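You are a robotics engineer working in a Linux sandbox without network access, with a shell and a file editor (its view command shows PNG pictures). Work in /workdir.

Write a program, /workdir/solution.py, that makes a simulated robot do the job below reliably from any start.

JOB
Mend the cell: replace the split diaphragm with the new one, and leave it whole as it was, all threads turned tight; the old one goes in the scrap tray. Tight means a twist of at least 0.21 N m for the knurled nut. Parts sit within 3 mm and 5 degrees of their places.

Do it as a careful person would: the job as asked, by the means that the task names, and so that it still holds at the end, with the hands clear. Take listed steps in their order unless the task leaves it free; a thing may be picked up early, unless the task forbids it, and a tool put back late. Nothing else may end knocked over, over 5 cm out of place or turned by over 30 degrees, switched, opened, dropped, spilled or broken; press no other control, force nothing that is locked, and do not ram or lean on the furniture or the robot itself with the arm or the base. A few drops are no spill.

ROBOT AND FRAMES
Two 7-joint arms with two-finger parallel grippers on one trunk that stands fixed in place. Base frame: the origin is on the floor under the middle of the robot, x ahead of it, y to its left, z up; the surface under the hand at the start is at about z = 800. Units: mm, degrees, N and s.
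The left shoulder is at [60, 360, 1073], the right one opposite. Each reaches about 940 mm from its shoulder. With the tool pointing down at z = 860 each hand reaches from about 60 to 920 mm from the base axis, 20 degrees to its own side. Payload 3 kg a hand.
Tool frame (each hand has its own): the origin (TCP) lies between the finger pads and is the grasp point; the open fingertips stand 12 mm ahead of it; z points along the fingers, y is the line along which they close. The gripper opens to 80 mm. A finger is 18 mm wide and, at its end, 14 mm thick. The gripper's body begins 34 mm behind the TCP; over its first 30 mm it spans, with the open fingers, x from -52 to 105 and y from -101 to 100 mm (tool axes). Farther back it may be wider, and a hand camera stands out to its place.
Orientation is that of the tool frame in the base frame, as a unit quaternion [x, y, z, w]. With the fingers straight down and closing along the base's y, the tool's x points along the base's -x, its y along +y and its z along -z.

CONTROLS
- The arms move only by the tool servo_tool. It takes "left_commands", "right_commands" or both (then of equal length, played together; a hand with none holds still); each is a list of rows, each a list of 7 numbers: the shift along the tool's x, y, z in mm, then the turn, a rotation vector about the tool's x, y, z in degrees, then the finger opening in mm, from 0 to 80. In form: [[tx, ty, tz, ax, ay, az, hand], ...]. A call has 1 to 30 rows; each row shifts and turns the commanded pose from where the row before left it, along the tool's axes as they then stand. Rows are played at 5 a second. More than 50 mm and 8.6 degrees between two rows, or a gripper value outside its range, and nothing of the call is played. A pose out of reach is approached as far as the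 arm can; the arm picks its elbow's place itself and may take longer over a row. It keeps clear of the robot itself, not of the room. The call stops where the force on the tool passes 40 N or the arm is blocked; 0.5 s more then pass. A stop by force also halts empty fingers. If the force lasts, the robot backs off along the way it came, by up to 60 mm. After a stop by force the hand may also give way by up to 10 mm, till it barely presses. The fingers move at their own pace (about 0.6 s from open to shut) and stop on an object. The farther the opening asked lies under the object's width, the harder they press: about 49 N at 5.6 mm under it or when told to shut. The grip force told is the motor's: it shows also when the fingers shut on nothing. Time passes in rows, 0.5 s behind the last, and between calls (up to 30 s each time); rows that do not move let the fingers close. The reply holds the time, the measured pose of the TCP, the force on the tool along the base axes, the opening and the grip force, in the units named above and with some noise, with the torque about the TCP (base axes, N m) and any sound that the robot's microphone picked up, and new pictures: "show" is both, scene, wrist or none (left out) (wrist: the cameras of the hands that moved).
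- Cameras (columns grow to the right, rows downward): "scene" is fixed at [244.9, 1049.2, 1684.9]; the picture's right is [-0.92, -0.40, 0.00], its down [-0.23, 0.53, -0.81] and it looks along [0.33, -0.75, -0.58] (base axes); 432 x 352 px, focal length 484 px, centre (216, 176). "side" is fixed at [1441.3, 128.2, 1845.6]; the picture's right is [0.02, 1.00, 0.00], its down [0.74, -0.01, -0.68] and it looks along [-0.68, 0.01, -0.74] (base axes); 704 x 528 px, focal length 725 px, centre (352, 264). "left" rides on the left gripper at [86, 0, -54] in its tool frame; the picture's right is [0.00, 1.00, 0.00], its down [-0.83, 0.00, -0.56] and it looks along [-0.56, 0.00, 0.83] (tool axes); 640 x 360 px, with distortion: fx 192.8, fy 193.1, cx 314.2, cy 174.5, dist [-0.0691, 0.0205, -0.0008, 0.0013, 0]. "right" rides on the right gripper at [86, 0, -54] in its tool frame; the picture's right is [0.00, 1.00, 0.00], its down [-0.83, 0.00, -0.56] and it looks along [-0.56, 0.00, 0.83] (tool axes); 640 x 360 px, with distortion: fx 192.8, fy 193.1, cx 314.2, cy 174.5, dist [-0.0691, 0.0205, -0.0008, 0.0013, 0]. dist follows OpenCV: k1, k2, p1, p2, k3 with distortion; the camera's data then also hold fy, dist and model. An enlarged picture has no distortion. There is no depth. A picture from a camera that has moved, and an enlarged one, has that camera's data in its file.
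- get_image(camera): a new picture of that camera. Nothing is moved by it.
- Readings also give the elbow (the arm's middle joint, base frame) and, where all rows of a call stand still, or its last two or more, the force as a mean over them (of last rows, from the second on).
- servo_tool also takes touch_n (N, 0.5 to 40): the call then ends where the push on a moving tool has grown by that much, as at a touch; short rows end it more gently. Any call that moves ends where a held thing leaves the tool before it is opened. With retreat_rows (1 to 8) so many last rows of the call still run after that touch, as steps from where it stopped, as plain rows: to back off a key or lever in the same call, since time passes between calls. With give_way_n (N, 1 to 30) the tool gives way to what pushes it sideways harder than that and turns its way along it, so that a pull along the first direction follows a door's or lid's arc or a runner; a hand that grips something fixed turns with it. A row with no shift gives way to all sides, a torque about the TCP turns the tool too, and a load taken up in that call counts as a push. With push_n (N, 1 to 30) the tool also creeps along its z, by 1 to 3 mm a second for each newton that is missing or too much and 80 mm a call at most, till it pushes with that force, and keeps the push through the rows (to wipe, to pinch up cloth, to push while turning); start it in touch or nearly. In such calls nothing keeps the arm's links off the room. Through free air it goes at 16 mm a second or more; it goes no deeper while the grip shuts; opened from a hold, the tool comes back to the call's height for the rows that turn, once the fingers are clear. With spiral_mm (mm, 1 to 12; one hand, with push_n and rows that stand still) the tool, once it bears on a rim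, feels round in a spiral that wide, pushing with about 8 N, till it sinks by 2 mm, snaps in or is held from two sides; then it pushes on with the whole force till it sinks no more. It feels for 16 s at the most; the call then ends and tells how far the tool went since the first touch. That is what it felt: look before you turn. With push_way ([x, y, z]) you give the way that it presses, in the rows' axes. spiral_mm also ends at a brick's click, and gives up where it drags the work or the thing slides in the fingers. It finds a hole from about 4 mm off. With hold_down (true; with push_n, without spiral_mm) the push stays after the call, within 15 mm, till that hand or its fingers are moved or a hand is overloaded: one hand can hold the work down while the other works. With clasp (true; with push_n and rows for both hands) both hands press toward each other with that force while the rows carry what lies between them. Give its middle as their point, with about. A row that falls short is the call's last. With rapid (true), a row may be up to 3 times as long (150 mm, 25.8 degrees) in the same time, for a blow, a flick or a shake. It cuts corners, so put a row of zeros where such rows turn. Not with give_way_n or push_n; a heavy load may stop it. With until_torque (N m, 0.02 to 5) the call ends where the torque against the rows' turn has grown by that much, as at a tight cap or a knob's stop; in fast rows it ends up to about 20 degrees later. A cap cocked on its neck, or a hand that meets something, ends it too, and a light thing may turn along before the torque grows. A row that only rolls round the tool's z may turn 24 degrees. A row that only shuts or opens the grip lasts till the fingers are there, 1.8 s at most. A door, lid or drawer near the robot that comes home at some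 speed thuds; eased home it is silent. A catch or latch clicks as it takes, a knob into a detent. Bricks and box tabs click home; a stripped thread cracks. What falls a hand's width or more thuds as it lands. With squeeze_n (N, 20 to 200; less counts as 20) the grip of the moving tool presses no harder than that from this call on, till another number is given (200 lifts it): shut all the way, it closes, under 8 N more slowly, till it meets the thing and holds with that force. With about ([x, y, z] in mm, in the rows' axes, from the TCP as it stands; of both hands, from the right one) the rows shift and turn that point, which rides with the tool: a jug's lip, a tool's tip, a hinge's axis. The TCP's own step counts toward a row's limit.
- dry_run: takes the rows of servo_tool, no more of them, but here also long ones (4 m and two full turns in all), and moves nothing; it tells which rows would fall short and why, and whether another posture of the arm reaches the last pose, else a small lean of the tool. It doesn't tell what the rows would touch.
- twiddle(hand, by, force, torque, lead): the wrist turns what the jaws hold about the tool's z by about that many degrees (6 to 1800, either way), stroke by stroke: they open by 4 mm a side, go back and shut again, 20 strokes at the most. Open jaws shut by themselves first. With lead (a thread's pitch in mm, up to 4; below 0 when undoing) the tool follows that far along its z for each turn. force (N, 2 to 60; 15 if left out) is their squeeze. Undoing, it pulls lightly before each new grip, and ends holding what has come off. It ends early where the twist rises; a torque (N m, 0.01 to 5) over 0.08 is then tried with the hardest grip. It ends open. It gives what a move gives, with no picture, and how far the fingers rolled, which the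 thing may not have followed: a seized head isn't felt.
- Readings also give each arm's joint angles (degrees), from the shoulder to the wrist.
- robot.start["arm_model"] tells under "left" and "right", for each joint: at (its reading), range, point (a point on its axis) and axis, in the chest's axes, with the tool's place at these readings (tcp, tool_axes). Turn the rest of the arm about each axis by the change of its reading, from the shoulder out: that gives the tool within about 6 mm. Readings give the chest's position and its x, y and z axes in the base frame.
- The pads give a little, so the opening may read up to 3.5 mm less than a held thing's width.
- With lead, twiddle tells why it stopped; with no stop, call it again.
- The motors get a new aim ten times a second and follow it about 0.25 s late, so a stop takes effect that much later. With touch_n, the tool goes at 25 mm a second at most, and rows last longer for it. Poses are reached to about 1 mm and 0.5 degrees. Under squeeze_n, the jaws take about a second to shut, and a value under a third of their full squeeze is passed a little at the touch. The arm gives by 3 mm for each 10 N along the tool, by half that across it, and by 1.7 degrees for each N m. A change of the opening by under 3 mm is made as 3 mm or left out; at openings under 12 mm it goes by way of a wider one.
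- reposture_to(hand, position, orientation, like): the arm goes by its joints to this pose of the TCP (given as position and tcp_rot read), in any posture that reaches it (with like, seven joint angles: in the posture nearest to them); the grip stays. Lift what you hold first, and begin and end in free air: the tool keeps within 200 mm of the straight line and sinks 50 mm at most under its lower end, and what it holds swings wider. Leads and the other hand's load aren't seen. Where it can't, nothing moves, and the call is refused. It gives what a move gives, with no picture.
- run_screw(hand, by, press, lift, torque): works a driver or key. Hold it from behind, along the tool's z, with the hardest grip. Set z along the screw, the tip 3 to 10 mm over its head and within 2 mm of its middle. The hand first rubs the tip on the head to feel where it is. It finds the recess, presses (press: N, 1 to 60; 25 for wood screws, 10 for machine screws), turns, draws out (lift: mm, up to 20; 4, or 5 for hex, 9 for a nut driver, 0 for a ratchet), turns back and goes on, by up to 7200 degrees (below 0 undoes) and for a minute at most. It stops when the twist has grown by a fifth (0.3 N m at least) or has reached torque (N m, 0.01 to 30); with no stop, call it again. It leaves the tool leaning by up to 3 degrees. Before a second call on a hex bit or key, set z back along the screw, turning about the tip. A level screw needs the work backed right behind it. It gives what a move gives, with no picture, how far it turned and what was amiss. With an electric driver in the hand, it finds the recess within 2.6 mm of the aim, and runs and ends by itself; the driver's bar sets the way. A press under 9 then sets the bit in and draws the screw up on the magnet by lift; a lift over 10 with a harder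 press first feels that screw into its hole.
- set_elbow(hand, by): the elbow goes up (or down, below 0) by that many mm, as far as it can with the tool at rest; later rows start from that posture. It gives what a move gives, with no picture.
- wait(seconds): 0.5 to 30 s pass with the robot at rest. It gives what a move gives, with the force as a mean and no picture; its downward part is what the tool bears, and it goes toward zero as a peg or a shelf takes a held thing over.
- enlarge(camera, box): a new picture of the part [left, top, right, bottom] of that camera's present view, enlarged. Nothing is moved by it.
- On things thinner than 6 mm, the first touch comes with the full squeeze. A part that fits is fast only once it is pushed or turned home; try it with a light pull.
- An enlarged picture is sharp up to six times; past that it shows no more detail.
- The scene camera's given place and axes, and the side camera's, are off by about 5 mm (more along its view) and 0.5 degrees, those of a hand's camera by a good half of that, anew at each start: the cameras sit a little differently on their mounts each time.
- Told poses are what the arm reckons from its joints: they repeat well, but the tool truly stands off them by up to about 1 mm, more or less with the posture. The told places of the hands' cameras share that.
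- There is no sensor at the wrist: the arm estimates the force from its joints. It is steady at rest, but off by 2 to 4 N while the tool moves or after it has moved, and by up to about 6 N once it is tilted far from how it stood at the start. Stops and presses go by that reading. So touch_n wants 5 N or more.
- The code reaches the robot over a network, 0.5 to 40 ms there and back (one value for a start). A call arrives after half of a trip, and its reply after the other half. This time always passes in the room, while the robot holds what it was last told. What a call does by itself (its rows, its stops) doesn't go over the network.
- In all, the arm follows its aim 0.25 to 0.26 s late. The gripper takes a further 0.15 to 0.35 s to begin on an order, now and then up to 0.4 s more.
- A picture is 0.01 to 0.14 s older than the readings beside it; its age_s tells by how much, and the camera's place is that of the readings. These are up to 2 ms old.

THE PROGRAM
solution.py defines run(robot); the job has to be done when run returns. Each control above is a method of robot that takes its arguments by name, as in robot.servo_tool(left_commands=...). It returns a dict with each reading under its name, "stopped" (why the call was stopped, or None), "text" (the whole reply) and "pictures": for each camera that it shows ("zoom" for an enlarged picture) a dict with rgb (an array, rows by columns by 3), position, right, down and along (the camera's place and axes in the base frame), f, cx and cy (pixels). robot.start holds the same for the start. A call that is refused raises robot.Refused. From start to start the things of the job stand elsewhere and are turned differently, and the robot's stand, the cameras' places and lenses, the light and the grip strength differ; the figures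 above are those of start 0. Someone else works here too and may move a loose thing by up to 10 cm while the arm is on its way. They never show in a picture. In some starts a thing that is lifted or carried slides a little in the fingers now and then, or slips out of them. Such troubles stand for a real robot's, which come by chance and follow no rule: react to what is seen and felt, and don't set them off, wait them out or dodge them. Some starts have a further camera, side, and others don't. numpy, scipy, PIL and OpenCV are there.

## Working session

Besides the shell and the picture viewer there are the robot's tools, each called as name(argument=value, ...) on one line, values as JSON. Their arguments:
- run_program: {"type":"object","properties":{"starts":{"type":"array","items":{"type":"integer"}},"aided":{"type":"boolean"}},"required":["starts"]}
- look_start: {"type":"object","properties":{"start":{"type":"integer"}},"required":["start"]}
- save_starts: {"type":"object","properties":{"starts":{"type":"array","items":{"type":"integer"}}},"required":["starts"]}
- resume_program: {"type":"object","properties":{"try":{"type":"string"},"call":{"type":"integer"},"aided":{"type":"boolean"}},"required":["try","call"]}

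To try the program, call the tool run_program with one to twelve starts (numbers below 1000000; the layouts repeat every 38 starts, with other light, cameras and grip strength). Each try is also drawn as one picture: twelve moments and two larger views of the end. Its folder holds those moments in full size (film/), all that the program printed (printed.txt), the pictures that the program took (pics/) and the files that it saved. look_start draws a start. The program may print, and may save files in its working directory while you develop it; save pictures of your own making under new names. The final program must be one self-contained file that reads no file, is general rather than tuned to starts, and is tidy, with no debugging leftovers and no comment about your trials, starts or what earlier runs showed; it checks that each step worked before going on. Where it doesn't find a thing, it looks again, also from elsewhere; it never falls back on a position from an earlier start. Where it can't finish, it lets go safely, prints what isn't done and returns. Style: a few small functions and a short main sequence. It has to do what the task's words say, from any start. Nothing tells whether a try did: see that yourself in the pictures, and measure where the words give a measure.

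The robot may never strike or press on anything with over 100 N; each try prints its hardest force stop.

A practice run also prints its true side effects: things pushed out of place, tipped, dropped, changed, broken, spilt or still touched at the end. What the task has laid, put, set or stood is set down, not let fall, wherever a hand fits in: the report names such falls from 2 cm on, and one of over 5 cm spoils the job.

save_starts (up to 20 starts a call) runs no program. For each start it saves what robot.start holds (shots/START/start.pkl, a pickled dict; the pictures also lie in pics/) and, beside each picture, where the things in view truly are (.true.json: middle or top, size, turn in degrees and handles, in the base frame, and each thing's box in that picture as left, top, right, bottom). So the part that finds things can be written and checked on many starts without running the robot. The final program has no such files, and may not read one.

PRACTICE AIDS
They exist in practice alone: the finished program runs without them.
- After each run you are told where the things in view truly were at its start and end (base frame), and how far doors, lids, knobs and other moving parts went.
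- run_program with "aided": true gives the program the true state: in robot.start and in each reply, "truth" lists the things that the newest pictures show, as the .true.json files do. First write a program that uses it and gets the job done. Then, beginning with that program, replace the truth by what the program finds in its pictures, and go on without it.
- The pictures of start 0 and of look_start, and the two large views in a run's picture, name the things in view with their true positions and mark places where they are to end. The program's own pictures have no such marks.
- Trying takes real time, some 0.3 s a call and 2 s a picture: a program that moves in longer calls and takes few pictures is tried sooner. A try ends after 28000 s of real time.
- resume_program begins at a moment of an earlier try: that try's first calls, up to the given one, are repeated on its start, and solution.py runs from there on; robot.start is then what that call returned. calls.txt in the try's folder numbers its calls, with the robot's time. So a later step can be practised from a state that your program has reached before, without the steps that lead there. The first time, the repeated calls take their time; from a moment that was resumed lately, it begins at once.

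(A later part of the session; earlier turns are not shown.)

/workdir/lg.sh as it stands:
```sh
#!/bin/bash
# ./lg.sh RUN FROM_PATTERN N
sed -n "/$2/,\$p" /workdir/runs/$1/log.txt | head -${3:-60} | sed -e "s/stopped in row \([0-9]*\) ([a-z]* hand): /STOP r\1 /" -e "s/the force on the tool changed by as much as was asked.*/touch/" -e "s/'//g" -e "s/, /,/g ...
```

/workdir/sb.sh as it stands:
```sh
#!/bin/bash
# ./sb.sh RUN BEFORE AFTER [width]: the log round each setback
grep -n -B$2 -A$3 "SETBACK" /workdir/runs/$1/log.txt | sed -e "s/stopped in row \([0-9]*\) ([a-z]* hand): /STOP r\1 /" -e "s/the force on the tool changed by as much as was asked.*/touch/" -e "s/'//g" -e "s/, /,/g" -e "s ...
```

run_program(starts=[46,65,67,70,74,76,85,86,89,95,96,103], aided=true)

```text
start 46: the program ran to its end; ended at 332 s after 148 calls; force stops 0; side effects: none; picture: runs/020_start46/film.png
truly, at the start (base frame, mm): new diaphragm middle [760.0, 81.0, 805.0], turned 66.0 degrees; clamp flange middle [655.0, 111.0, 869.0], turned -90.0 degrees; knurled nut middle [695.0, 111.0, 876.0], turned -90.0 degrees; knurled nut middle [614.0, 64.0, 876.0], turned -90.0 degrees; knurled nut middle [615.0, 158.0, 876.0], turned -90.0 degrees; split diaphragm middle [641.0, 111.0, 852.0], turned -90.0 degrees; scrap tray top [620.0, -219.0, 803.0], turned -90.0 degrees; scrap tray middle [620.0, -219.0, 815.0], turned -90.0 degrees; leaflet middle [926.0, 10.0, 933.0], turned -90.0 degrees
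truly, at the end (base frame, mm): new diaphragm middle [760.0, 81.0, 805.0], turned 66.0 degrees; clamp flange middle [655.0, 111.0, 869.0], turned -90.0 degrees; knurled nut middle [581.0, 261.0, 810.0], turned -147.0 degrees; knurled nut middle [614.0, 64.0, 876.0], turned -90.0 degrees; knurled nut middle [596.0, 323.0, 810.0], turned -108.0 degrees; split diaphragm middle [641.0, 111.0, 852.0], turned -90.0 degrees; scrap tray top [620.0, -219.0, 803.0], turned -90.0 degrees; retest tray middle [569.0, -534.0, 817.0], turned -92.0 degrees; leaflet middle [926.0, 10.0, 933.0], turned -90.0 degrees
A try to lay the nut aside failed: the nut slipped out of the fingers.
Traceback (most recent call last):
  File "solution.py", line 1272, in run
    try: _run(robot)
         ~~~~^^^^^^^
  File "solution.py", line 1187, in run
    undone = next((name for name, step in plan(bench) if not attempt(robot, name, step)), None)
  File "solution.py", line 1187, in <genexpr>
    undone = next((name for name, step in plan(bench) if not attempt(robot, name, step)), None)
                                                             ~~~~~~~^^^^^^^^^^^^^^^^^^^
  File "solution.py", line 1160, in attempt
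    step()
    ~~~~^^
  File "solution.py", line 1261, in logged
    try: return step()
                ~~~~^^
  File "solution.py", line 1029, in lay_aside
    self.search(part)
    ~~~~~~~~~~~^^^^^^
  File "solution.py", line 788, in search
    part.pose, part.lost = first_found(part.name, sightings()), False
                           ~~~~~~~~~~~^^^^^^^^^^^^^^^^^^^^^^^^
  File "solution.py", line 1150, in first_found
    pose = next((pose for pose in sightings if pose is not None), None)
  File "solution.py", line 1150, in <genexpr>
    pose = next((pose for pose in sightings if pose is not None), None)
                                  ^^^^^^^^^
  File "solution.py", line 782, in sightings
    pose = self.examine(part, place)
  File "solution.py", line 793, in examine
    arm = min(self.arms, key=lambda arm: max(apart(self.vantage(arm, place, height), place), 50))
  File "solution.py", line 793, in <lambda>
    arm = min(self.arms, key=lambda arm: max(apart(self.vantage(arm, place, height), place), 50))
                                                   ~~~~~~~~~~~~^^^^^^^^^^^^^^^^^^^^
  File "solution.py", line 877, in vantage
    return arm.within_reach(level_pose(target, height, arm.bearing(target) + twist), self.obstacles())
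           ~~~~~~~~~~~~~~~~^^^^^^^^^^^^^^^^^^^^^^^^^^^^^^^^^^^^^^^^^^^^^^^^^^^^^^^^^^^^^^^^^^^^^^^^^^^
  File "solution.py", line 587, in within_reach
    return next((pose for pose in poses if clearance(pose[None], obstacles, 80) > 25), poses[0])
                                                                                       ~~~~~^^^
IndexError: index 0 is out of bounds for axis 0 with size 0

start 65: the program ran to its end; ended at 903 s after 484 calls; force stops 0; side effects: none; picture: runs/020_start65/film.png
truly, at the start (base frame, mm): new diaphragm middle [820.0, -61.0, 805.0], turned 1.0 degrees; clamp flange middle [746.0, 68.0, 869.0], turned -88.0 degrees; knurled nut middle [787.0, 70.0, 876.0], turned -88.0 degrees; knurled nut middle [708.0, 20.0, 876.0], turned -88.0 degrees; knurled nut middle [704.0, 113.0, 876.0], turned -88.0 degrees; split diaphragm middle [733.0, 67.0, 852.0], turned -88.0 degrees; scrap tray top [726.0, -263.0, 803.0], turned -88.0 degrees; scrap tray middle [726.0, -263.0, 815.0], turned -88.0 degrees
truly, at the end (base frame, mm): new diaphragm middle [733.0, 68.0, 852.0], turned 2.0 degrees; clamp flange middle [747.0, 68.0, 869.0], turned -88.0 degrees; knurled nut middle [787.0, 70.0, 876.0], turned -68.0 degrees; knurled nut middle [708.0, 20.0, 876.0], turned -69.0 degrees; knurled nut middle [704.0, 113.0, 876.0], turned -68.0 degrees; split diaphragm middle [726.0, -263.0, 809.0], turned -94.0 degrees; scrap tray top [726.0, -263.0, 803.0], turned -88.0 degrees
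truly, parts that move: lab balance tare button slides from 0 (shut) to 2 (open) mm: -0 at the start, -0 to -0 on the way, -0 at the end
A try to fit the new diaphragm failed: the new diaphragm does not go home.
A try to fit the new diaphragm failed: the new diaphragm is not where it was expected.
The cell is mended.

start 67: the program ran to its end; ended at 897 s after 495 calls; force stops 0; side effects: none; picture: runs/020_start67/film.png
truly, at the start (base frame, mm): new diaphragm middle [719.0, 19.0, 805.0], turned 24.0 degrees; clamp flange middle [766.0, 174.0, 869.0], turned -91.0 degrees; knurled nut middle [806.0, 174.0, 876.0], turned -91.0 degrees; knurled nut middle [725.0, 128.0, 876.0], turned -91.0 degrees; knurled nut middle [726.0, 222.0, 876.0], turned -91.0 degrees; split diaphragm middle [752.0, 175.0, 852.0], turned -91.0 degrees; scrap tray top [727.0, -155.0, 803.0], turned -91.0 degrees; scrap tray middle [727.0, -155.0, 815.0], turned -91.0 degrees; retest tray middle [673.0, -469.0, 817.0], turned -93.0 degrees
truly, at the end (base frame, mm): new diaphragm middle [753.0, 175.0, 852.0], turned 89.0 degrees; clamp flange middle [766.0, 174.0, 869.0], turned -91.0 degrees; knurled nut middle [806.0, 174.0, 876.0], turned -65.0 degrees; knurled nut middle [725.0, 128.0, 876.0], turned -71.0 degrees; knurled nut middle [726.0, 222.0, 876.0], turned -60.0 degrees; split diaphragm middle [731.0, -154.0, 809.0], turned -115.0 degrees; scrap tray top [730.0, -157.0, 803.0], turned -91.0 degrees; retest tray middle [673.0, -469.0, 817.0], turned -93.0 degrees
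truly, parts that move: lab balance tare button slides from 0 (shut) to 2 (open) mm: -0 at the start, -0 to -0 on the way, -0 at the end
A try to fit the new diaphragm failed: the new diaphragm does not go home.
A try to fit the new diaphragm failed: the new diaphragm is not where it was expected.
The cell is mended.

start 70: the program ran to its end; ended at 904 s after 482 calls; force stops 0; side effects: none; picture: runs/020_start70/film.png
truly, at the start (base frame, mm): new diaphragm middle [834.0, -62.0, 805.0], turned -133.0 degrees; clamp flange middle [755.0, 111.0, 869.0], turned -86.0 degrees; knurled nut middle [796.0, 115.0, 876.0], turned -86.0 degrees; knurled nut middle [719.0, 62.0, 876.0], turned -86.0 degrees; knurled nut middle [711.0, 155.0, 876.0], turned -86.0 degrees; split diaphragm middle [742.0, 110.0, 852.0], turned -86.0 degrees; scrap tray top [664.0, -132.0, 803.0], turned -34.0 degrees; scrap tray middle [664.0, -132.0, 815.0], turned -34.0 degrees
truly, at the end (base frame, mm): new diaphragm middle [742.0, 111.0, 852.0], turned -41.0 degrees; clamp flange middle [755.0, 111.0, 869.0], turned -86.0 degrees; knurled nut middle [796.0, 115.0, 876.0], turned -71.0 degrees; knurled nut middle [719.0, 62.0, 876.0], turned -64.0 degrees; knurled nut middle [711.0, 155.0, 876.0], turned -69.0 degrees; split diaphragm middle [665.0, -133.0, 809.0], turned -159.0 degrees; scrap tray top [664.0, -132.0, 803.0], turned -34.0 degrees
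A try to fit the new diaphragm failed: the new diaphragm does not go home.
A try to fit the new diaphragm failed: the new diaphragm is not where it was expected.
The cell is mended.

start 74: the program ran to its end; ended at 880 s after 499 calls; force stops 0; side effects: none; picture: runs/020_start74/film.png
truly, at the start (base frame, mm): new diaphragm middle [774.0, 56.0, 805.0], turned -55.0 degrees; clamp flange middle [671.0, 11.0, 869.0], turned -85.0 degrees; knurled nut middle [712.0, 14.0, 876.0], turned -85.0 degrees; knurled nut middle [635.0, -39.0, 876.0], turned -85.0 degrees; knurled nut middle [627.0, 55.0, 876.0], turned -85.0 degrees; split diaphragm middle [658.0, 10.0, 852.0], turned -85.0 degrees; scrap tray top [622.0, -165.0, 803.0], turned -159.0 degrees; scrap tray middle [622.0, -165.0, 815.0], turned -159.0 degrees
truly, at the end (base frame, mm): new diaphragm middle [657.0, 10.0, 852.0], turned -108.0 degrees; clamp flange middle [672.0, 11.0, 869.0], turned -86.0 degrees; knurled nut middle [712.0, 14.0, 876.0], turned -56.0 degrees; knurled nut middle [635.0, -39.0, 876.0], turned -62.0 degrees; knurled nut middle [627.0, 55.0, 876.0], turned -57.0 degrees; split diaphragm middle [621.0, -165.0, 809.0], turned -44.0 degrees; scrap tray top [622.0, -165.0, 803.0], turned -159.0 degrees; retest tray middle [639.0, -638.0, 817.0], turned -87.0 degrees
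A try to fit the new diaphragm failed: the new diaphragm does not go home.
A try to fit the new diaphragm failed: the new diaphragm is not where it was expected.
The cell is mended.

start 76: the program ran to its end; ended at 65 s after 35 calls; force stops 0; side effects: none; picture: runs/020_start76/film.png
truly, at the start (base frame, mm): new diaphragm middle [762.0, 31.0, 805.0], turned 168.0 degrees; clamp flange middle [742.0, 154.0, 869.0], turned -93.0 degrees; knurled nut middle [783.0, 152.0, 876.0], turned -93.0 degrees; knurled nut middle [700.0, 109.0, 876.0], turned -93.0 degrees; knurled nut middle [705.0, 203.0, 876.0], turned -93.0 degrees; split diaphragm middle [729.0, 155.0, 852.0], turned -93.0 degrees; scrap tray top [590.0, -39.0, 803.0], turned 157.0 degrees; scrap tray middle [590.0, -39.0, 815.0], turned 157.0 degrees; retest tray middle [624.0, -486.0, 817.0], turned -95.0 degrees
truly, at the end (base frame, mm): new diaphragm middle [762.0, 31.0, 805.0], turned 168.0 degrees; clamp flange middle [742.0, 154.0, 869.0], turned -93.0 degrees; knurled nut middle [783.0, 152.0, 876.0], turned -93.0 degrees; knurled nut middle [700.0, 109.0, 876.0], turned -93.0 degrees; knurled nut middle [705.0, 203.0, 876.0], turned -93.0 degrees; split diaphragm middle [729.0, 155.0, 852.0], turned -93.0 degrees; scrap tray top [590.0, -39.0, 803.0], turned 157.0 degrees; scrap tray middle [590.0, -39.0, 815.0], turned 157.0 degrees; leaflet middle [957.0, 260.0, 933.0], turned -91.0 degrees; retest tray middle [624.0, -486.0, 817.0], turned -95.0 degrees
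             ~~~~~~~^^^^^^^^^^^^^^^^^^^
  File "solution.py", line 1160, in attempt
    step()
    ~~~~^^
  File "solution.py", line 1261, in logged
    try: return step()
                ~~~~^^
  File "solution.py", line 756, in find_surroundings
    self.search(self.new)
    ~~~~~~~~~~~^^^^^^^^^^
  File "solution.py", line 788, in search
    part.pose, part.lost = first_found(part.name, sightings()), False
                           ~~~~~~~~~~~^^^^^^^^^^^^^^^^^^^^^^^^
  File "solution.py", line 1150, in first_found
    pose = next((pose for pose in sightings if pose is not None), None)
  File "solution.py", line 1150, in <genexpr>
    pose = next((pose for pose in sightings if pose is not None), None)
                                  ^^^^^^^^^
  File "solution.py", line 782, in sightings
    pose = self.examine(part, place)
  File "solution.py", line 797, in examine
    pose = sight(views, part, tumbled(part, place), 22, tilt=8, least=0.52)
  File "solution.py", line 1231, in sight
    _S['refined'] = []; r = _sight(views, part, guesses, *a, **k); near = guesses[0]
                            ~~~~~~^^^^^^^^^^^^^^^^^^^^^^^^^^^^^^^
  File "solution.py", line 447, in sight
    results.append(refine(first, part, pose, tilt, oval))
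                   ~~~~~~^^^^^^^^^^^^^^^^^^^^^^^^^^^^^^^
  File "solution.py", line 1227, in refine
    r = _refine(*a); _S.setdefault('refined', []).append(r); return r
  File "solution.py", line 436, in refine
    pose, _ = fit(used, model, pose, (3, 3, 3, tilt, tilt, 3 if part.ears else 0.01), reaches)
              ~~~^^^^^^^^^^^^^^^^^^^^^^^^^^^^^^^^^^^^^^^^^^^^^^^^^^^^^^^^^^^^^^^^^^^^^^^^^^^^^
  File "solution.py", line 1224, in fit
    r = _fit(*a, **k); _S.setdefault('fits', []).append(r); return r
  File "solution.py", line 401, in fit
    matches = [view.nearest_edges(edges, reach, mount) for view, edges in zip(views, outlines)]
               ~~~~~~~~~~~~~~~~~~^^^^^^^^^^^^^^^^^^^^^
  File "solution.py", line 309, in nearest_edges
    across = pixels_at(self.smooth, pixels[:, None] + steps[:, None] * normals[:, None], cv2.INTER_CUBIC)
  File "solution.py", line 321, in pixels_at
    return cv2.remap(image, places.astype(np.float32), None, interpolation, borderValue=(np.nan,) * 3)
           ~~~~~~~~~^^^^^^^^^^^^^^^^^^^^^^^^^^^^^^^^^^^^^^^^^^^^^^^^^^^^^^^^^^^^^^^^^^^^^^^^^^^^^^^^^^
cv2.error: OpenCV(4.12.0) /io/opencv/modules/imgproc/src/imgwarp.cpp:1703: error: (-215:Assertion failed) !_map1.empty() in function 'remap'

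start 85: the program ran to its end; ended at 1018 s after 582 calls; force stops 0; side effects: none; picture: runs/020_start85/film.png
truly, at the start (base frame, mm): new diaphragm middle [784.0, -139.0, 805.0], turned 30.0 degrees; clamp flange middle [763.0, 44.0, 869.0], turned -93.0 degrees; knurled nut middle [804.0, 41.0, 876.0], turned -93.0 degrees; knurled nut middle [720.0, -1.0, 876.0], turned -93.0 degrees; knurled nut middle [725.0, 92.0, 876.0], turned -93.0 degrees; split diaphragm middle [750.0, 44.0, 852.0], turned -93.0 degrees; scrap tray top [711.0, -284.0, 803.0], turned -93.0 degrees; scrap tray middle [711.0, -284.0, 815.0], turned -93.0 degrees; retest tray middle [644.0, -596.0, 817.0], turned -95.0 degrees
truly, at the end (base frame, mm): new diaphragm middle [750.0, 45.0, 852.0], turned 86.0 degrees; clamp flange middle [763.0, 43.0, 869.0], turned -93.0 degrees; knurled nut middle [804.0, 41.0, 876.0], turned 6.0 degrees; knurled nut middle [720.0, -1.0, 876.0], turned -69.0 degrees; knurled nut middle [725.0, 92.0, 876.0], turned -64.0 degrees; split diaphragm middle [712.0, -285.0, 809.0], turned -100.0 degrees; scrap tray top [712.0, -284.0, 803.0], turned -93.0 degrees; retest tray middle [644.0, -596.0, 817.0], turned -95.0 degrees
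truly, parts that move: lab balance tare button slides from 0 (shut) to 2 (open) mm: -0 at the start, -0 to -0 on the way, -0 at the end
A try to fit the new diaphragm failed: the new diaphragm does not go home.
A try to fit the new diaphragm failed: the new diaphragm is not where it was expected.
The cell is mended.

start 86: the program ran to its end; ended at 897 s after 506 calls; force stops 0; side effects: none; picture: runs/020_start86/film.png
truly, at the start (base frame, mm): new diaphragm middle [767.0, -14.0, 805.0], turned -69.0 degrees; clamp flange middle [663.0, 67.0, 869.0], turned -87.0 degrees; knurled nut middle [704.0, 69.0, 876.0], turned -87.0 degrees; knurled nut middle [625.0, 18.0, 876.0], turned -87.0 degrees; knurled nut middle [621.0, 112.0, 876.0], turned -87.0 degrees; split diaphragm middle [650.0, 66.0, 852.0], turned -87.0 degrees; scrap tray top [645.0, -264.0, 803.0], turned -87.0 degrees; scrap tray middle [645.0, -264.0, 815.0], turned -87.0 degrees
truly, at the end (base frame, mm): new diaphragm middle [650.0, 66.0, 852.0], turned 132.0 degrees; clamp flange middle [664.0, 66.0, 869.0], turned -88.0 degrees; knurled nut middle [704.0, 69.0, 876.0], turned -60.0 degrees; knurled nut middle [625.0, 18.0, 876.0], turned -61.0 degrees; knurled nut middle [621.0, 112.0, 876.0], turned -64.0 degrees; split diaphragm middle [646.0, -264.0, 809.0], turned -90.0 degrees; scrap tray top [646.0, -264.0, 803.0], turned -87.0 degrees; retest tray middle [610.0, -581.0, 817.0], turned -89.0 degrees
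truly, parts that move: lab balance tare button slides from 0 (shut) to 2 (open) mm: -0 at the start, -0 to -0 on the way, -0 at the end
A try to fit the new diaphragm failed: the new diaphragm does not go home.
A try to tighten a nut failed: a nut does not come tight.
The cell is mended.

start 89: the program ran to its end; ended at 859 s after 461 calls; force stops 0; side effects: none; picture: runs/020_start89/film.png
truly, at the start (base frame, mm): new diaphragm middle [828.0, -98.0, 805.0], turned 167.0 degrees; clamp flange middle [711.0, 103.0, 869.0], turned -91.0 degrees; knurled nut middle [752.0, 103.0, 876.0], turned -91.0 degrees; knurled nut middle [670.0, 57.0, 876.0], turned -91.0 degrees; knurled nut middle [671.0, 150.0, 876.0], turned -91.0 degrees; split diaphragm middle [698.0, 103.0, 852.0], turned -91.0 degrees; scrap tray top [579.0, -166.0, 803.0], turned -179.0 degrees; scrap tray middle [579.0, -166.0, 815.0], turned -179.0 degrees; retest tray middle [619.0, -541.0, 817.0], turned -93.0 degrees
truly, at the end (base frame, mm): new diaphragm middle [697.0, 103.0, 852.0], turned 178.0 degrees; clamp flange middle [711.0, 103.0, 869.0], turned -91.0 degrees; knurled nut middle [752.0, 103.0, 876.0], turned -71.0 degrees; knurled nut middle [670.0, 57.0, 876.0], turned -67.0 degrees; knurled nut middle [671.0, 150.0, 876.0], turned -69.0 degrees; split diaphragm middle [579.0, -166.0, 809.0], turned -118.0 degrees; scrap tray top [579.0, -166.0, 803.0], turned -179.0 degrees; retest tray middle [619.0, -541.0, 817.0], turned -93.0 degrees
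A try to fit the new diaphragm failed: the fingers missed the new diaphragm.
The cell is mended.

start 95: the program ran to its end; ended at 824 s after 454 calls; force stops 0; side effects: none; picture: runs/020_start95/film.png
truly, at the start (base frame, mm): new diaphragm middle [806.0, -14.0, 805.0], turned 27.0 degrees; clamp flange middle [726.0, 160.0, 869.0], turned -89.0 degrees; knurled nut middle [766.0, 161.0, 876.0], turned -89.0 degrees; knurled nut middle [686.0, 113.0, 876.0], turned -89.0 degrees; knurled nut middle [684.0, 206.0, 876.0], turned -89.0 degrees; split diaphragm middle [712.0, 160.0, 852.0], turned -89.0 degrees; scrap tray top [663.0, -60.0, 803.0], turned 159.0 degrees; scrap tray middle [663.0, -60.0, 815.0], turned 159.0 degrees
truly, at the end (base frame, mm): new diaphragm middle [712.0, 161.0, 852.0], turned -3.0 degrees; clamp flange middle [726.0, 160.0, 869.0], turned -89.0 degrees; knurled nut middle [766.0, 161.0, 876.0], turned -52.0 degrees; knurled nut middle [686.0, 113.0, 876.0], turned -71.0 degrees; knurled nut middle [684.0, 206.0, 876.0], turned -53.0 degrees; split diaphragm middle [665.0, -60.0, 809.0], turned -143.0 degrees; scrap tray top [664.0, -60.0, 803.0], turned 159.0 degrees; retest tray middle [654.0, -486.0, 817.0], turned -91.0 degrees
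The cell is mended.

start 96: the program ran to its end; ended at 879 s after 506 calls; force stops 0; side effects: none; picture: runs/020_start96/film.png
truly, at the start (base frame, mm): new diaphragm middle [683.0, 108.0, 805.0], turned 130.0 degrees; clamp flange middle [761.0, 234.0, 869.0], turned -88.0 degrees; knurled nut middle [802.0, 235.0, 876.0], turned -88.0 degrees; knurled nut middle [723.0, 185.0, 876.0], turned -88.0 degrees; knurled nut middle [719.0, 279.0, 876.0], turned -88.0 degrees; split diaphragm middle [748.0, 233.0, 852.0], turned -88.0 degrees; scrap tray top [813.0, 44.0, 803.0], turned -6.0 degrees; scrap tray middle [813.0, 44.0, 815.0], turned -6.0 degrees; retest tray middle [705.0, -414.0, 817.0], turned -90.0 degrees
truly, at the end (base frame, mm): new diaphragm middle [748.0, 233.0, 852.0], turned 66.0 degrees; clamp flange middle [762.0, 234.0, 869.0], turned -87.0 degrees; knurled nut middle [802.0, 235.0, 876.0], turned -66.0 degrees; knurled nut middle [723.0, 185.0, 876.0], turned -51.0 degrees; knurled nut middle [719.0, 279.0, 876.0], turned -62.0 degrees; split diaphragm middle [812.0, 45.0, 809.0], turned -71.0 degrees; scrap tray top [814.0, 43.0, 803.0], turned -6.0 degrees
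The cell is mended.

start 103: the program ran to its end; ended at 867 s after 453 calls; force stops 0; side effects: none; picture: runs/020_start103/film.png
truly, at the start (base frame, mm): new diaphragm middle [820.0, -61.0, 805.0], turned 1.0 degrees; clamp flange middle [746.0, 68.0, 869.0], turned -88.0 degrees; knurled nut middle [787.0, 70.0, 876.0], turned -88.0 degrees; knurled nut middle [708.0, 20.0, 876.0], turned -88.0 degrees; knurled nut middle [704.0, 113.0, 876.0], turned -88.0 degrees; split diaphragm middle [733.0, 67.0, 852.0], turned -88.0 degrees; scrap tray top [726.0, -263.0, 803.0], turned -88.0 degrees; scrap tray middle [726.0, -263.0, 815.0], turned -88.0 degrees
truly, at the end (base frame, mm): new diaphragm middle [732.0, 67.0, 852.0], turned 1.0 degrees; clamp flange middle [747.0, 68.0, 869.0], turned -88.0 degrees; knurled nut middle [787.0, 70.0, 876.0], turned -64.0 degrees; knurled nut middle [708.0, 20.0, 876.0], turned -66.0 degrees; knurled nut middle [704.0, 113.0, 876.0], turned -60.0 degrees; split diaphragm middle [725.0, -263.0, 809.0], turned -94.0 degrees; scrap tray top [726.0, -263.0, 803.0], turned -88.0 degrees
truly, parts that move: lab balance tare button slides from 0 (shut) to 2 (open) mm: -0 at the start, -0 to -0 on the way, -0 at the end
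The cell is mended.
```

```bash
cd /workdir; for s in 65 67 86; do echo == $s; ./sb.sh 020_start$s 10 5 210 | head -34; done
```

```text
== 65
231- 458.9 #227 l 9 {touch_n: 20} p [500.2,0.3,849.6] F [1.3,-1.5,0.2] o 45.5 3.4 j [9,27,30,123,-22,36,15] 
232- 463.4 #228 l 19 {} p [734.0,67.1,897.3] F [-1.0,-1.0,-1.0] o 45.5 3.2 j [9,46,20,78,-16,58,32] 
233- 463.4 SIGHT #229 new diaphragm 1 near [733.52 67.79 893. ] -> OK mid [735.03 67.01 887.24] tilt [ 0. 25.] yaw 1 q 0.85 e 6.9 [(new diaph,[734.0,67.0,888.0],0)]
234- 464.9 #230 l 4 {touch_n: 8} p [732.5,67.1,884.4] F [1.7,-0.8,0.9] o 45.5 3.9 j [9,47,19,79,-17,57,32] 
235- 466.1 #231 l 3 {touch_n: 8} p [732.7,68.1,876.8] F [-0.7,-2.4,0.4] o 45.5 3.7 j [9,47,19,79,-17,56,32] 
236- 467.0 #232 l 2 {touch_n: 8} p [732.7,68.1,872.4] F [0.6,-0.5,0.2] o 45.5 3.7 j [9,48,19,79,-17,56,32] 
237- 467.9 #233 l 1 {} p [732.7,68.0,872.5] F [0.1,-1.4,0.1] o 51.5 0.2 j [9,48,19,79,-17,56,32] 
238- 469.6 #234 l 10 {touch_n: 8} p [732.9,67.8,870.5] F [-1.3,1.0,0.1] o 51.5 0.0 j [10,48,19,79,-17,56,32] STOP r5 touch
239- 471.8 #235 l 11 {touch_n: 25} p [733.3,67.5,870.0] F [-1.4,0.1,1.9] o 51.6 0.6 j [10,48,19,79,-17,56,32] STOP r9 touch
240- 473.8 #236 l 7 {touch_n: 32} p [732.7,67.9,896.2] F [-0.8,-0.8,-2.9] o 51.5 0.0 j [9,46,19,79,-16,58,32] 
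241: 473.8 SETBACK the new diaphragm does not go home
242- 476.6 #237 l 11 {rapid: True} p [733.3,68.7,897.2] F [0.5,-0.5,-0.8] o 51.5 0.0 j [4,48,27,78,-23,60,-24] 
243- 476.6 SIGHT #238 new diaphragm 1 near [733.52 67.79 893. ] -> NONE mid [730.84 74.26 886.03] tilt [ 7. 115.] yaw -59 q 0.13 e 1.1 [(new diaph,[733.0,68.0,852.0],0)]
244- 481.3 #239 l 19 {} p [732.2,308.6,849.9] F [-1.1,0.3,-1.5] o 51.5 0.0 j [-11,39,18,98,-15,46,9] 
245- 481.3 SIGHT #240 new diaphragm 1 near [733.52 307.79 846. ] -> NONE mid [741.1 305.63 840.13] tilt [ 4. -62.] yaw -4 q 0.19 e 1.5 []
246- 483.4 #241 l 7 {touch_n: 6} p [732.3,308.0,823.7] F [0.7,-1.3,0.0] o 51.5 0.1 j [-10,42,17,97,-16,43,9] 
247- 485.4 #242 l 8 {touch_n: 6} p [732.1,307.9,812.8] F [0.4,-1.1,2.0] o 51.5 0.0 j [-10,43,16,97,-16,42,9] STOP r7 touch
248- 486.5 #243 l 1 {} p [732.0,307.9,812.8] F [0.8,-0.7,1.9] o 62.5 0.1 j [-10,43,16,97,-16,42,9] 
249- 488.1 #244 l 5 {} p [732.7,308.4,873.2] F [-1.1,-1.9,-2.3] o 62.5 0.1 j [-11,37,18,98,-14,48,8] 
250- 488.1 SIGHT #245 new diaphragm 1 near [733.52 307.79 811. ] -> NONE mid [742.75 304.01 803.22] tilt [ 0. 94.] yaw -4 q 0.06 e 0.5 []
251: 488.1 SETBACK the new diaphragm is not where it was expected
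252- 489.3 #246 l 1 {} p [732.7,308.2,873.2] F [-1.2,-1.9,-2.6] o 79.5 0.0 j [-11,37,18,98,-14,48,8] 
253- 490.4 #247 r 1 {} p [379.4,-503.9,1129.2] F [1.1,1.4,1.1] o 80.0 0.1 j [20,-47,-34,144,-25,79,0] 
254- 493.6 #248 l 13 {} p [633.4,308.3,1100.0] F [0.9,0.0,-0.5] o 79.5 0.0 j [-14,4,20,110,-2,67,6] 
255- 493.6 TRUTH [(new diaph,[733.0,68.0,852.0],0),(split dia,[726.0,-263.0,809.0],0)]
256- 493.6 LIKELY #249 new diaphragm [array([726.02, 81.29,860.5 ]),array([736.52,718.79,805.5 ]),array([516.02,546.29,805.5 ])]
== 67
228- 440.6 #224 l 9 {touch_n: 20} p [719.9,19.7,849.9] F [-1.7,0.9,-0.5] o 45.7 2.6 j [27,50,0,76,0,54,-36] 
229- 444.4 #225 l 16 {rapid: True} p [751.6,176.2,896.9] F [-2.1,0.7,0.2] o 45.7 2.8 j [25,41,-13,85,10,55,7] 
230- 444.4 SIGHT #226 new diaphragm 1 near [752.64 175.33 893. ] -> OK mid [752.53 176.73 887.18] tilt [ 0. -68.] yaw -3 q 0.92 e 7.5 [(new diaph,[751.0,176.0,888.0],0)]
231- 445.9 #227 l 4 {touch_n: 8} p [751.1,175.1,884.7] F [-1.6,0.3,0.2] o 45.7 3.2 j [25,42,-12,85,10,54,7] 
232- 447.0 #228 l 3 {touch_n: 8} p [751.3,175.0,875.7] F [-1.1,0.6,-0.2] o 45.7 2.6 j [25,43,-12,85,11,53,7] 
233- 447.9 #229 l 2 {touch_n: 8} p [752.1,174.8,871.9] F [-1.5,0.3,-0.5] o 45.7 3.0 j [25,43,-12,85,11,53,7] 
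234- 448.9 #230 l 1 {} p [752.2,175.1,871.9] F [-1.5,0.9,-0.2] o 51.8 0.7 j [25,43,-12,85,11,53,6] 
235- 450.4 #231 l 10 {touch_n: 8} p [752.0,173.8,870.4] F [-1.4,0.4,-0.2] o 51.5 0.0 j [25,44,-12,85,11,53,7] STOP r5 touch
236- 452.9 #232 l 11 {touch_n: 25} p [752.7,173.9,869.9] F [-2.7,1.1,2.4] o 51.8 0.1 j [25,44,-12,85,10,52,8] STOP r9 touch
237- 454.8 #233 l 7 {touch_n: 32} p [751.8,174.4,896.2] F [-1.5,0.1,-0.7] o 51.5 0.1 j [25,41,-12,85,10,55,7] 
238: 454.8 SETBACK the new diaphragm does not go home
239- 457.6 #234 l 11 {rapid: True} p [751.6,175.6,897.4] F [-1.8,0.1,-0.5] o 51.5 0.0 j [16,40,-2,85,1,55,-48] 
240- 457.6 SIGHT #235 new diaphragm 1 near [752.64 175.33 893. ] -> NONE mid [749.49 184.89 881.28] tilt [ 11. -53.] yaw -63 q 0.28 e 2.1 [(new diaph,[753.0,175.0,852.0],0)]
241- 462.3 #236 l 19 {} p [752.2,414.7,850.0] F [0.0,0.3,0.0] o 51.5 0.1 j [8,42,-15,92,13,48,-8] 
242- 462.3 SIGHT #237 new diaphragm 1 near [752.64 415.33 846. ] -> NONE mid [753.65 414.41 844. ] tilt [ 3. 159.] yaw 5 q 0.13 e 1.0 []
243- 464.3 #238 l 7 {touch_n: 6} p [752.3,414.6,823.1] F [-0.7,0.4,1.4] o 51.5 0.1 j [8,45,-14,91,14,46,-8] 
244- 466.5 #239 l 8 {touch_n: 6} p [752.6,415.0,812.7] F [-0.4,0.5,0.5] o 51.5 0.2 j [7,46,-14,91,14,45,-8] STOP r8 touch
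245- 467.4 #240 l 1 {} p [752.6,414.8,812.7] F [-0.4,0.7,0.5] o 62.6 0.0 j [7,46,-14,91,14,45,-8] 
246- 468.9 #241 l 5 {} p [752.9,416.0,872.4] F [-1.1,0.5,-0.3] o 62.6 0.0 j [8,40,-15,91,12,50,-7] 
247- 468.9 SIGHT #242 new diaphragm 1 near [752.64 415.33 811. ] -> NONE mid [752.78 408.3 803.76] tilt [ 0. 129.] yaw 5 q 0.07 e 0.6 []
248: 468.9 SETBACK the new diaphragm is not where it was expected
249- 470.1 #243 l 1 {} p [752.9,415.9,872.3] F [-1.1,0.4,-0.6] o 79.6 0.1 j [8,40,-15,91,12,50,-7] 
250- 471.3 #244 r 1 {} p [379.0,-503.5,1131.0] F [-0.2,-0.9,-0.6] o 79.6 0.1 j [-10,-39,-12,145,-8,73,-17] 
251- 474.4 #245 l 13 {} p [652.5,415.3,1100.6] F [-0.2,0.2,-1.0] o 79.6 0.0 j [11,7,-17,105,2,68,-6] 
252- 474.4 TRUTH [(new diaph,[753.0,175.0,852.0],0),(split dia,[731.0,-154.0,809.0],0)]
253- 474.4 LIKELY #246 new diaphragm [array([746.64,182.83,860.5 ]),array([808.14,667.33,805.5 ]),array([866.64,668.83,805.5 ])]
== 86
214- 420.3 #210 l 9 {touch_n: 20} p [765.7,-13.9,849.6] F [-0.9,1.2,-1.2] o 45.7 2.9 j [38,61,-17,59,17,56,-187] 
215- 425.1 #211 l 21 {rapid: True} p [651.2,66.5,897.2] F [0.4,0.3,-1.6] o 45.7 2.2 j [69,49,-55,93,45,68,4] 
216- 425.1 SIGHT #212 new diaphragm 1 near [650.14 65.85 893. ] -> OK mid [649.96 66.44 887.28] tilt [ 0. 158.] yaw 3 q 0.94 e 7.4 [(new diaph,[650.0,66.0,888.0],0)]
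217- 426.6 #213 l 4 {touch_n: 8} p [651.0,65.9,884.2] F [1.1,1.2,0.0] o 45.7 2.6 j [68,50,-54,94,46,67,4] 
218- 427.8 #214 l 3 {touch_n: 8} p [651.8,65.9,877.0] F [0.6,1.0,-0.2] o 45.7 3.1 j [68,51,-53,93,46,66,4] 
219- 428.7 #215 l 2 {touch_n: 8} p [650.8,66.2,872.1] F [0.1,0.6,0.5] o 45.7 3.0 j [68,51,-53,94,46,66,3] 
220- 429.9 #216 l 1 {} p [650.9,66.2,872.1] F [0.3,0.6,0.5] o 51.9 0.1 j [68,51,-53,94,46,66,3] 
221- 431.4 #217 l 10 {touch_n: 8} p [651.4,66.2,870.1] F [0.5,0.2,1.5] o 51.3 0.8 j [68,51,-53,94,46,65,3] STOP r5 touch
222- 433.7 #218 l 11 {touch_n: 25} p [652.4,65.9,868.7] F [-1.2,1.0,-0.4] o 53.4 8.0 j [67,51,-52,94,46,65,4] STOP r9 touch
223- 435.6 #219 l 7 {touch_n: 32} p [651.6,66.2,897.1] F [0.0,0.7,-0.3] o 53.4 7.8 j [68,48,-53,94,44,67,4] 
224: 435.6 SETBACK the new diaphragm does not go home
225- 437.4 #220 set_elbow l p [651.7,66.2,897.3] F [-0.6,1.0,-0.5] j [34,34,-10,96,10,56,23]
226- 439.2 #221 l 6 {} p [651.6,65.9,897.4] F [-0.5,1.1,-0.4] o 53.4 8.4 j [34,34,-10,96,10,56,23] 
227- 439.2 SIGHT #222 new diaphragm 1 near [650.14 65.85 893. ] -> OK mid [650.13 65.68 889.01] tilt [ 4. -3.] yaw 4 q 0.95 e 7.6 [(new diaph,[650.0,66.0,889.0],4)]
228- 440.7 #223 l 4 {touch_n: 8} p [651.8,65.8,882.7] F [-0.3,-0.5,-0.4] o 53.4 8.2 j [33,37,-9,92,11,60,22] 
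229- 441.8 #224 l 3 {touch_n: 8} p [652.3,66.6,874.8] F [-0.5,-0.5,-0.2] o 53.4 8.2 j [33,38,-9,92,11,59,22] 
--
469- 850.7 #456 l 1 {} p [625.1,18.4,893.2] F [0.9,-0.4,-0.9] o 27.0 32.2 j [42,32,-12,101,9,48,-13] 
470- 851.4 #457 l 1 {} p [625.1,18.4,893.2] F [0.9,-0.6,-0.8] o 27.0 31.9 j [42,32,-12,101,8,48,-16] 
471- 852.1 #458 l 1 {} p [625.1,18.4,893.2] F [1.2,-0.2,-1.1] o 26.9 31.9 j [41,32,-11,101,8,48,-19] 
472- 852.9 #459 l 1 {} p [625.1,18.4,893.2] F [1.4,-0.2,-0.9] o 26.5 30.8 j [40,32,-10,101,8,48,-22] 
473- 853.6 #460 l 1 {} p [625.2,18.4,893.2] F [1.9,0.4,-0.5] o 26.4 30.2 j [40,32,-10,101,7,48,-24] 
474- 854.4 #461 l 1 {} p [625.2,18.5,893.2] F [1.8,0.8,-0.6] o 26.2 28.5 j [40,32,-9,101,7,48,-27] 
475- 855.1 #462 l 1 {} p [625.2,18.5,893.2] F [1.5,0.0,0.2] o 26.0 28.2 j [39,32,-9,101,6,48,-30] 
476- 856.4 #463 l 1 {} p [625.2,18.6,893.2] F [1.3,-0.8,0.6] o 26.0 35.8 j [38,32,-8,101,6,48,-32] 
477- 857.1 #464 l 1 {} p [625.2,18.6,893.2] F [0.5,-0.5,1.4] o 26.2 36.0 j [38,32,-8,101,5,48,-35] 
478- 858.0 #465 l 1 {} p [625.2,18.5,893.2] F [1.0,-0.6,0.4] o 36.0 0.0 j [38,32,-8,101,5,48,-35] 
479: 858.0 SETBACK a nut does not come tight
480- 860.2 #466 l 8 {rapid: True} p [625.6,18.1,928.1] F [0.7,-0.7,1.1] o 36.0 0.0 j [44,29,-14,100,9,52,-2] 
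481- 860.9 #467 l 1 {} p [625.6,18.1,928.2] F [0.5,-0.7,1.0] o 36.0 0.1 j [44,29,-14,100,9,52,-2] 
482- 862.7 #468 l 6 {touch_n: 8} p [625.7,18.1,905.4] F [1.6,-1.7,0.7] o 36.0 0.0 j [44,31,-14,101,10,49,-2] 
483- 863.8 #469 l 3 {touch_n: 8} p [624.9,17.2,896.9] F [1.6,-1.6,1.4] o 36.0 0.1 j [43,32,-14,101,10,48,-2] 
484- 864.8 #470 l 2 {touch_n: 8} p [625.2,18.5,893.6] F [1.3,-1.6,0.8] o 36.0 0.1 j [43,32,-14,101,10,48,-3] 
```

```bash
cd /workdir && for s in 95 103 89; do echo == $s; ./lg.sh 020_start$s "===== fit the new" 70 200 | sed "s/ T \[[^]]*\]//; s/ j \[[^]]*\]//" | sed '/===== fit the flange/q' | tail -22; done; echo; ./sb.sh 020_start89 6 3 200; grep -h FELT runs/020_*/log.txt | grep -v None | cut -c1-150
```

```text
== 95
 395.8 #204 l 3 {touch_n: 8} p [803.4,-12.9,819.9] F [-1.1,-0.1,-0.4] o 68.0 0.1 
 396.7 #205 l 2 {touch_n: 8} p [803.4,-13.1,814.9] F [-0.5,0.9,-0.2] o 68.0 0.0 
 397.8 #206 l 1 {squeeze_n: 45} p [803.4,-13.1,815.1] F [-0.5,1.2,-0.1] o 43.9 5.2 
 400.1 #207 l 9 {touch_n: 20} p [803.9,-13.3,850.2] F [0.6,-0.6,-0.5] o 43.9 5.2 
 404.1 #208 l 17 {} p [710.9,162.4,897.9] F [-0.3,0.1,0.6] o 43.9 5.3 
 404.1 SIGHT #209 new diaphragm 1 near [712.28 159.95 893. ] -> OK mid [712.19 159.25 888.17] tilt [ 0. 145.] yaw -59 q 0.96 e 7.8 [(new diaph,[712.0,160.0,888.0],0)]
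 405.6 #210 l 4 {touch_n: 8} p [710.3,163.5,885.6] F [-1.1,0.5,0.2] o 43.9 4.7 
 406.7 #211 l 3 {touch_n: 8} p [711.3,163.2,876.0] F [-1.3,1.7,-0.5] o 43.9 5.0 
 407.6 #212 l 2 {touch_n: 8} p [711.4,163.3,872.6] F [-1.3,0.7,0.5] o 43.9 5.0 
 408.7 #213 l 1 {} p [711.4,163.3,872.5] F [-1.3,0.7,0.5] o 51.8 0.1 
 410.2 #214 l 10 {touch_n: 8} p [711.4,162.9,870.3] F [-1.3,0.6,1.5] o 51.8 1.4 STOP r5 touch
 412.9 #215 l 11 {touch_n: 25} p [711.2,162.4,858.7] F [-4.8,-0.5,13.8] o 52.9 11.9 
 414.4 #216 l 1 {} p [711.0,162.5,858.7] F [-1.4,0.7,-1.5] o 62.6 0.0 
 416.0 #217 l 5 {} p [710.8,163.0,910.7] F [-1.2,-1.5,0.7] o 62.6 0.1 
 416.0 SIGHT #218 new diaphragm 1 near [712.28 159.95 858. ] -> OK mid [712.04 160.5 852.34] tilt [ 1. 116.] yaw -59 q 0.78 e 6.4 [(new diaph,[712.0,161.0,852.0],0)]
 418.2 #219 l 8 {} p [712.4,159.9,905.2] F [0.2,-0.5,-0.5] o 62.6 0.0 
 419.5 #220 l 1 {} p [712.4,159.9,905.2] F [0.2,-0.6,-0.6] o 0.0 35.5 
 421.4 #221 l 7 {touch_n: 6} p [712.5,159.4,878.1] F [-0.9,0.3,-0.1] o 0.0 35.6 
 423.3 #222 l 8 {touch_n: 6} p [712.8,159.4,870.0] F [0.0,-0.1,0.6] o 0.0 35.3 STOP r7 touch
 424.2 #223 l 2 {} p [712.5,159.6,905.4] F [0.5,-0.3,-0.6] o 0.0 35.3 
 424.2 FELT [712.28 159.95 858. ] -0.20 [712.06 160.46 857.84 0.05 0.53 -59.07]
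 424.2 ===== fit the flange call 223
== 103
 456.7 #224 l 3 {touch_n: 8} p [500.3,0.6,818.3] F [2.3,-0.2,2.8] o 67.5 0.1 
 457.6 #225 l 2 {touch_n: 8} p [501.2,0.9,815.0] F [1.7,-1.4,2.5] o 67.5 0.0 
 458.7 #226 l 1 {squeeze_n: 45} p [501.2,0.9,815.2] F [1.9,-1.3,2.2] o 45.2 3.7 
 461.1 #227 l 9 {touch_n: 20} p [501.5,1.2,849.9] F [0.9,-1.3,1.3] o 45.2 3.3 
 465.5 #228 l 19 {} p [732.9,67.9,897.5] F [1.9,-0.3,2.5] o 45.2 3.5 
 465.5 SIGHT #229 new diaphragm 1 near [733.19 67.56 893. ] -> OK mid [732.97 67.88 887.72] tilt [ 0. -86.] yaw 1 q 0.86 e 7.0 [(new diaph,[732.0,68.0,888.0],0)]
 467.0 #230 l 4 {touch_n: 8} p [733.1,67.3,884.5] F [0.8,-1.2,1.7] o 45.2 4.3 
 468.1 #231 l 3 {touch_n: 8} p [733.0,67.4,876.9] F [0.7,-0.9,0.9] o 45.2 3.2 
 469.0 #232 l 2 {touch_n: 8} p [733.3,67.4,872.4] F [1.1,1.8,2.3] o 45.2 3.6 
 470.2 #233 l 1 {} p [733.2,67.3,872.5] F [1.6,0.2,2.4] o 51.5 0.2 
 472.5 #234 l 10 {touch_n: 8} p [733.5,67.3,863.7] F [1.8,1.4,1.8] o 53.6 9.7 STOP r9 touch
 474.6 #235 l 8 {touch_n: 25} p [733.8,67.2,861.5] F [-3.0,1.6,19.2] o 53.6 9.4 
 476.6 #236 l 1 {} p [733.6,67.4,861.4] F [2.2,-0.2,1.7] o 62.5 0.0 
 478.1 #237 l 5 {} p [732.5,67.4,911.7] F [2.7,0.3,2.6] o 62.5 0.0 
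 478.1 SIGHT #238 new diaphragm 1 near [733.19 67.56 858. ] -> OK mid [732.44 67.67 852.44] tilt [ 1. 173.] yaw 1 q 0.87 e 7.0 [(new diaph,[732.0,67.0,852.0],0)]
 480.0 #239 l 6 {} p [733.3,67.7,904.9] F [-0.1,-0.8,2.5] o 62.5 0.1 
 481.5 #240 l 1 {} p [733.3,67.7,905.0] F [-0.1,-0.8,2.4] o 0.0 29.6 
 483.4 #241 l 7 {touch_n: 6} p [733.6,67.5,878.1] F [1.6,-0.3,3.4] o 0.0 30.1 
 485.5 #242 l 8 {touch_n: 6} p [733.3,67.7,870.5] F [1.7,-0.6,2.4] o 0.0 29.7 STOP r8 touch
 486.4 #243 l 2 {} p [733.0,67.8,905.3] F [2.2,-1.4,1.7] o 0.0 29.8 
 486.4 FELT [733.19 67.56 858. ] 0.00 [732.52 67.66 857.94 0.1 0.82 0.51]
 486.4 ===== fit the flange call 243
== 89
 454.2 #225 l 3 {touch_n: 8} p [762.4,-31.9,820.0] F [-0.5,0.7,2.1] o 67.9 0.0 
 455.1 #226 l 2 {touch_n: 8} p [762.7,-31.8,814.8] F [-1.4,-0.7,1.0] o 67.9 0.0 
 456.3 #227 l 1 {squeeze_n: 45} p [763.0,-31.9,815.2] F [-1.4,-0.4,1.6] o 45.8 2.8 
 458.6 #228 l 9 {touch_n: 20} p [762.8,-32.1,850.5] F [-2.5,-0.9,0.4] o 45.8 3.5 
 462.4 #229 l 16 {} p [698.2,104.8,897.9] F [-1.1,-0.4,0.9] o 45.8 2.9 
 462.4 SIGHT #230 new diaphragm 1 near [698.29 104.12 893. ] -> OK mid [698.64 104.15 888.34] tilt [ 1. 116.] yaw -58 q 0.96 e 7.8 [(new diaph,[698.0,103.0,888.0],0)]
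 463.9 #231 l 4 {touch_n: 8} p [698.3,104.4,885.1] F [-3.0,-0.9,-0.1] o 45.8 2.7 
 465.1 #232 l 3 {touch_n: 8} p [697.9,105.7,876.1] F [-2.1,1.0,1.5] o 45.8 3.5 
 466.0 #233 l 2 {touch_n: 8} p [698.1,104.1,871.5] F [-1.3,-0.7,3.3] o 45.8 2.8 
 466.9 #234 l 1 {} p [698.1,104.1,871.5] F [-1.6,-1.2,3.3] o 51.6 0.0 
 468.9 #235 l 10 {touch_n: 8} p [697.7,103.8,866.0] F [-1.0,1.4,1.8] o 52.8 6.9 STOP r7 touch
 471.3 #236 l 9 {touch_n: 25} p [698.2,103.9,858.6] F [-7.6,1.4,15.7] o 52.8 8.0 
 472.8 #237 l 1 {} p [698.1,103.9,858.6] F [-3.1,-0.7,1.0] o 62.9 0.1 
 474.3 #238 l 5 {} p [698.0,103.4,910.8] F [-3.3,-0.8,1.9] o 62.9 0.1 
 474.3 SIGHT #239 new diaphragm 1 near [698.29 104.12 858. ] -> OK mid [697.73 103.76 852.1 ] tilt [ 1. 114.] yaw -58 q 0.87 e 7.1 [(new diaph,[697.0,103.0,852.0],0)]
 476.3 #240 l 7 {} p [698.2,104.2,904.8] F [-0.9,-1.9,3.2] o 62.9 0.0 
 478.2 #241 l 1 {} p [698.2,104.2,904.8] F [-0.8,-2.0,3.4] o 0.0 32.8 
 480.2 #242 l 7 {touch_n: 6} p [698.3,104.1,877.9] F [-2.2,0.5,3.3] o 0.0 33.2 
 482.2 #243 l 8 {touch_n: 6} p [698.5,103.9,870.3] F [-2.6,1.3,2.7] o 0.0 33.4 STOP r7 touch
 483.1 #244 l 2 {} p [698.2,104.3,905.8] F [-0.2,1.1,2.1] o 0.0 33.6 
 483.1 FELT [698.29 104.12 858. ] -0.20 [697.75 103.7 857.6 0.08 0.61 -57.98]
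 483.1 ===== fit the flange call 244

210- 416.1 SIGHT #206 new diaphragm 1 near [828.95 -97.82 813.34] -> OK mid [828.54 -97.76 806.13] tilt [ 2. -160.] yaw 119 q 0.95 e 7.9 [(new diaph,[828.0,-98.0,805.0],0)]
211- 418.9 #207 r 11 {touch_n: 8} p [827.6,-98.8,828.3] F [0.1,-0.1,0.0] o 67.6 0.1 j [24,67,-10,51,11,58,-4] 
212- 420.0 #208 r 3 {touch_n: 8} p [827.4,-97.7,820.3] F [0.8,-0.4,0.5] o 67.6 0.1 j [24,68,-10,50,11,57,-3] 
213- 421.0 #209 r 2 {touch_n: 8} p [827.9,-98.5,816.2] F [0.3,0.0,-0.3] o 67.6 0.1 j [24,68,-10,50,11,57,-4] 
214- 421.9 #210 r 1 {squeeze_n: 45} p [827.9,-98.5,816.2] F [0.2,0.1,-0.3] o 44.4 0.0 j [24,68,-10,50,11,57,-4] 
215- 423.0 #211 r 1 {} p [827.9,-98.5,816.2] F [0.3,0.0,-0.3] o 67.6 0.1 j [24,68,-10,50,11,57,-4] 
216: 423.0 SETBACK the fingers missed the new diaphragm
217- 424.2 #212 l 1 {} p [380.4,503.0,1131.2] F [-1.9,-0.3,2.4] o 80.0 0.1 j [10,-43,-28,144,-19,76,-6] 
218- 425.3 #213 r 1 {} p [827.9,-98.5,816.2] F [0.3,0.0,-0.3] o 79.5 0.0 j [24,68,-10,50,11,57,-4] 
219- 431.3 #214 r 27 {} p [380.7,-505.2,1129.3] F [0.0,0.5,-0.1] o 79.5 0.0 j [10,-43,-28,144,-19,76,-7] 
 486.4 FELT [733.19  67.56 858.  ] 0.00 [732.52  67.66 857.94   0.1    0.82   0.51]
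 514.6 FELT [733.52  67.79 858.  ] -0.10 [733.41  68.6  858.09   0.68   0.83  -4.36]
 493.5 FELT [752.64 175.33 858.  ] -0.10 [752.65 176.19 858.84   0.38  -0.09  64.63]
 515.6 FELT [742.33 109.86 858.  ] 0.20 [742.38 109.96 858.28  -0.33   0.42 -20.97]
 448.1 FELT [658.24  10.16 858.  ] 0.00 [657.54   9.8  857.8   -0.42  -0.49 -10.19]
 567.0 FELT [750.16  44.45 858.  ] -0.30 [750.04  45.36 858.18  -0.04  -0.89 173.86]
 457.0 FELT [650.14  65.85 858.  ] 0.10 [650.26  65.31 858.27  -0.02   0.62   3.66]
 483.1 FELT [698.29 104.12 858.  ] -0.20 [697.75 103.7  857.6    0.08   0.61 -57.98]
 424.2 FELT [712.28 159.95 858.  ] -0.20 [712.06 160.46 857.84   0.05   0.53 -59.07]
 428.7 FELT [747.59 233.85 858.  ] 0.00 [747.59 233.37 857.77   0.01   0.73   1.39]
```

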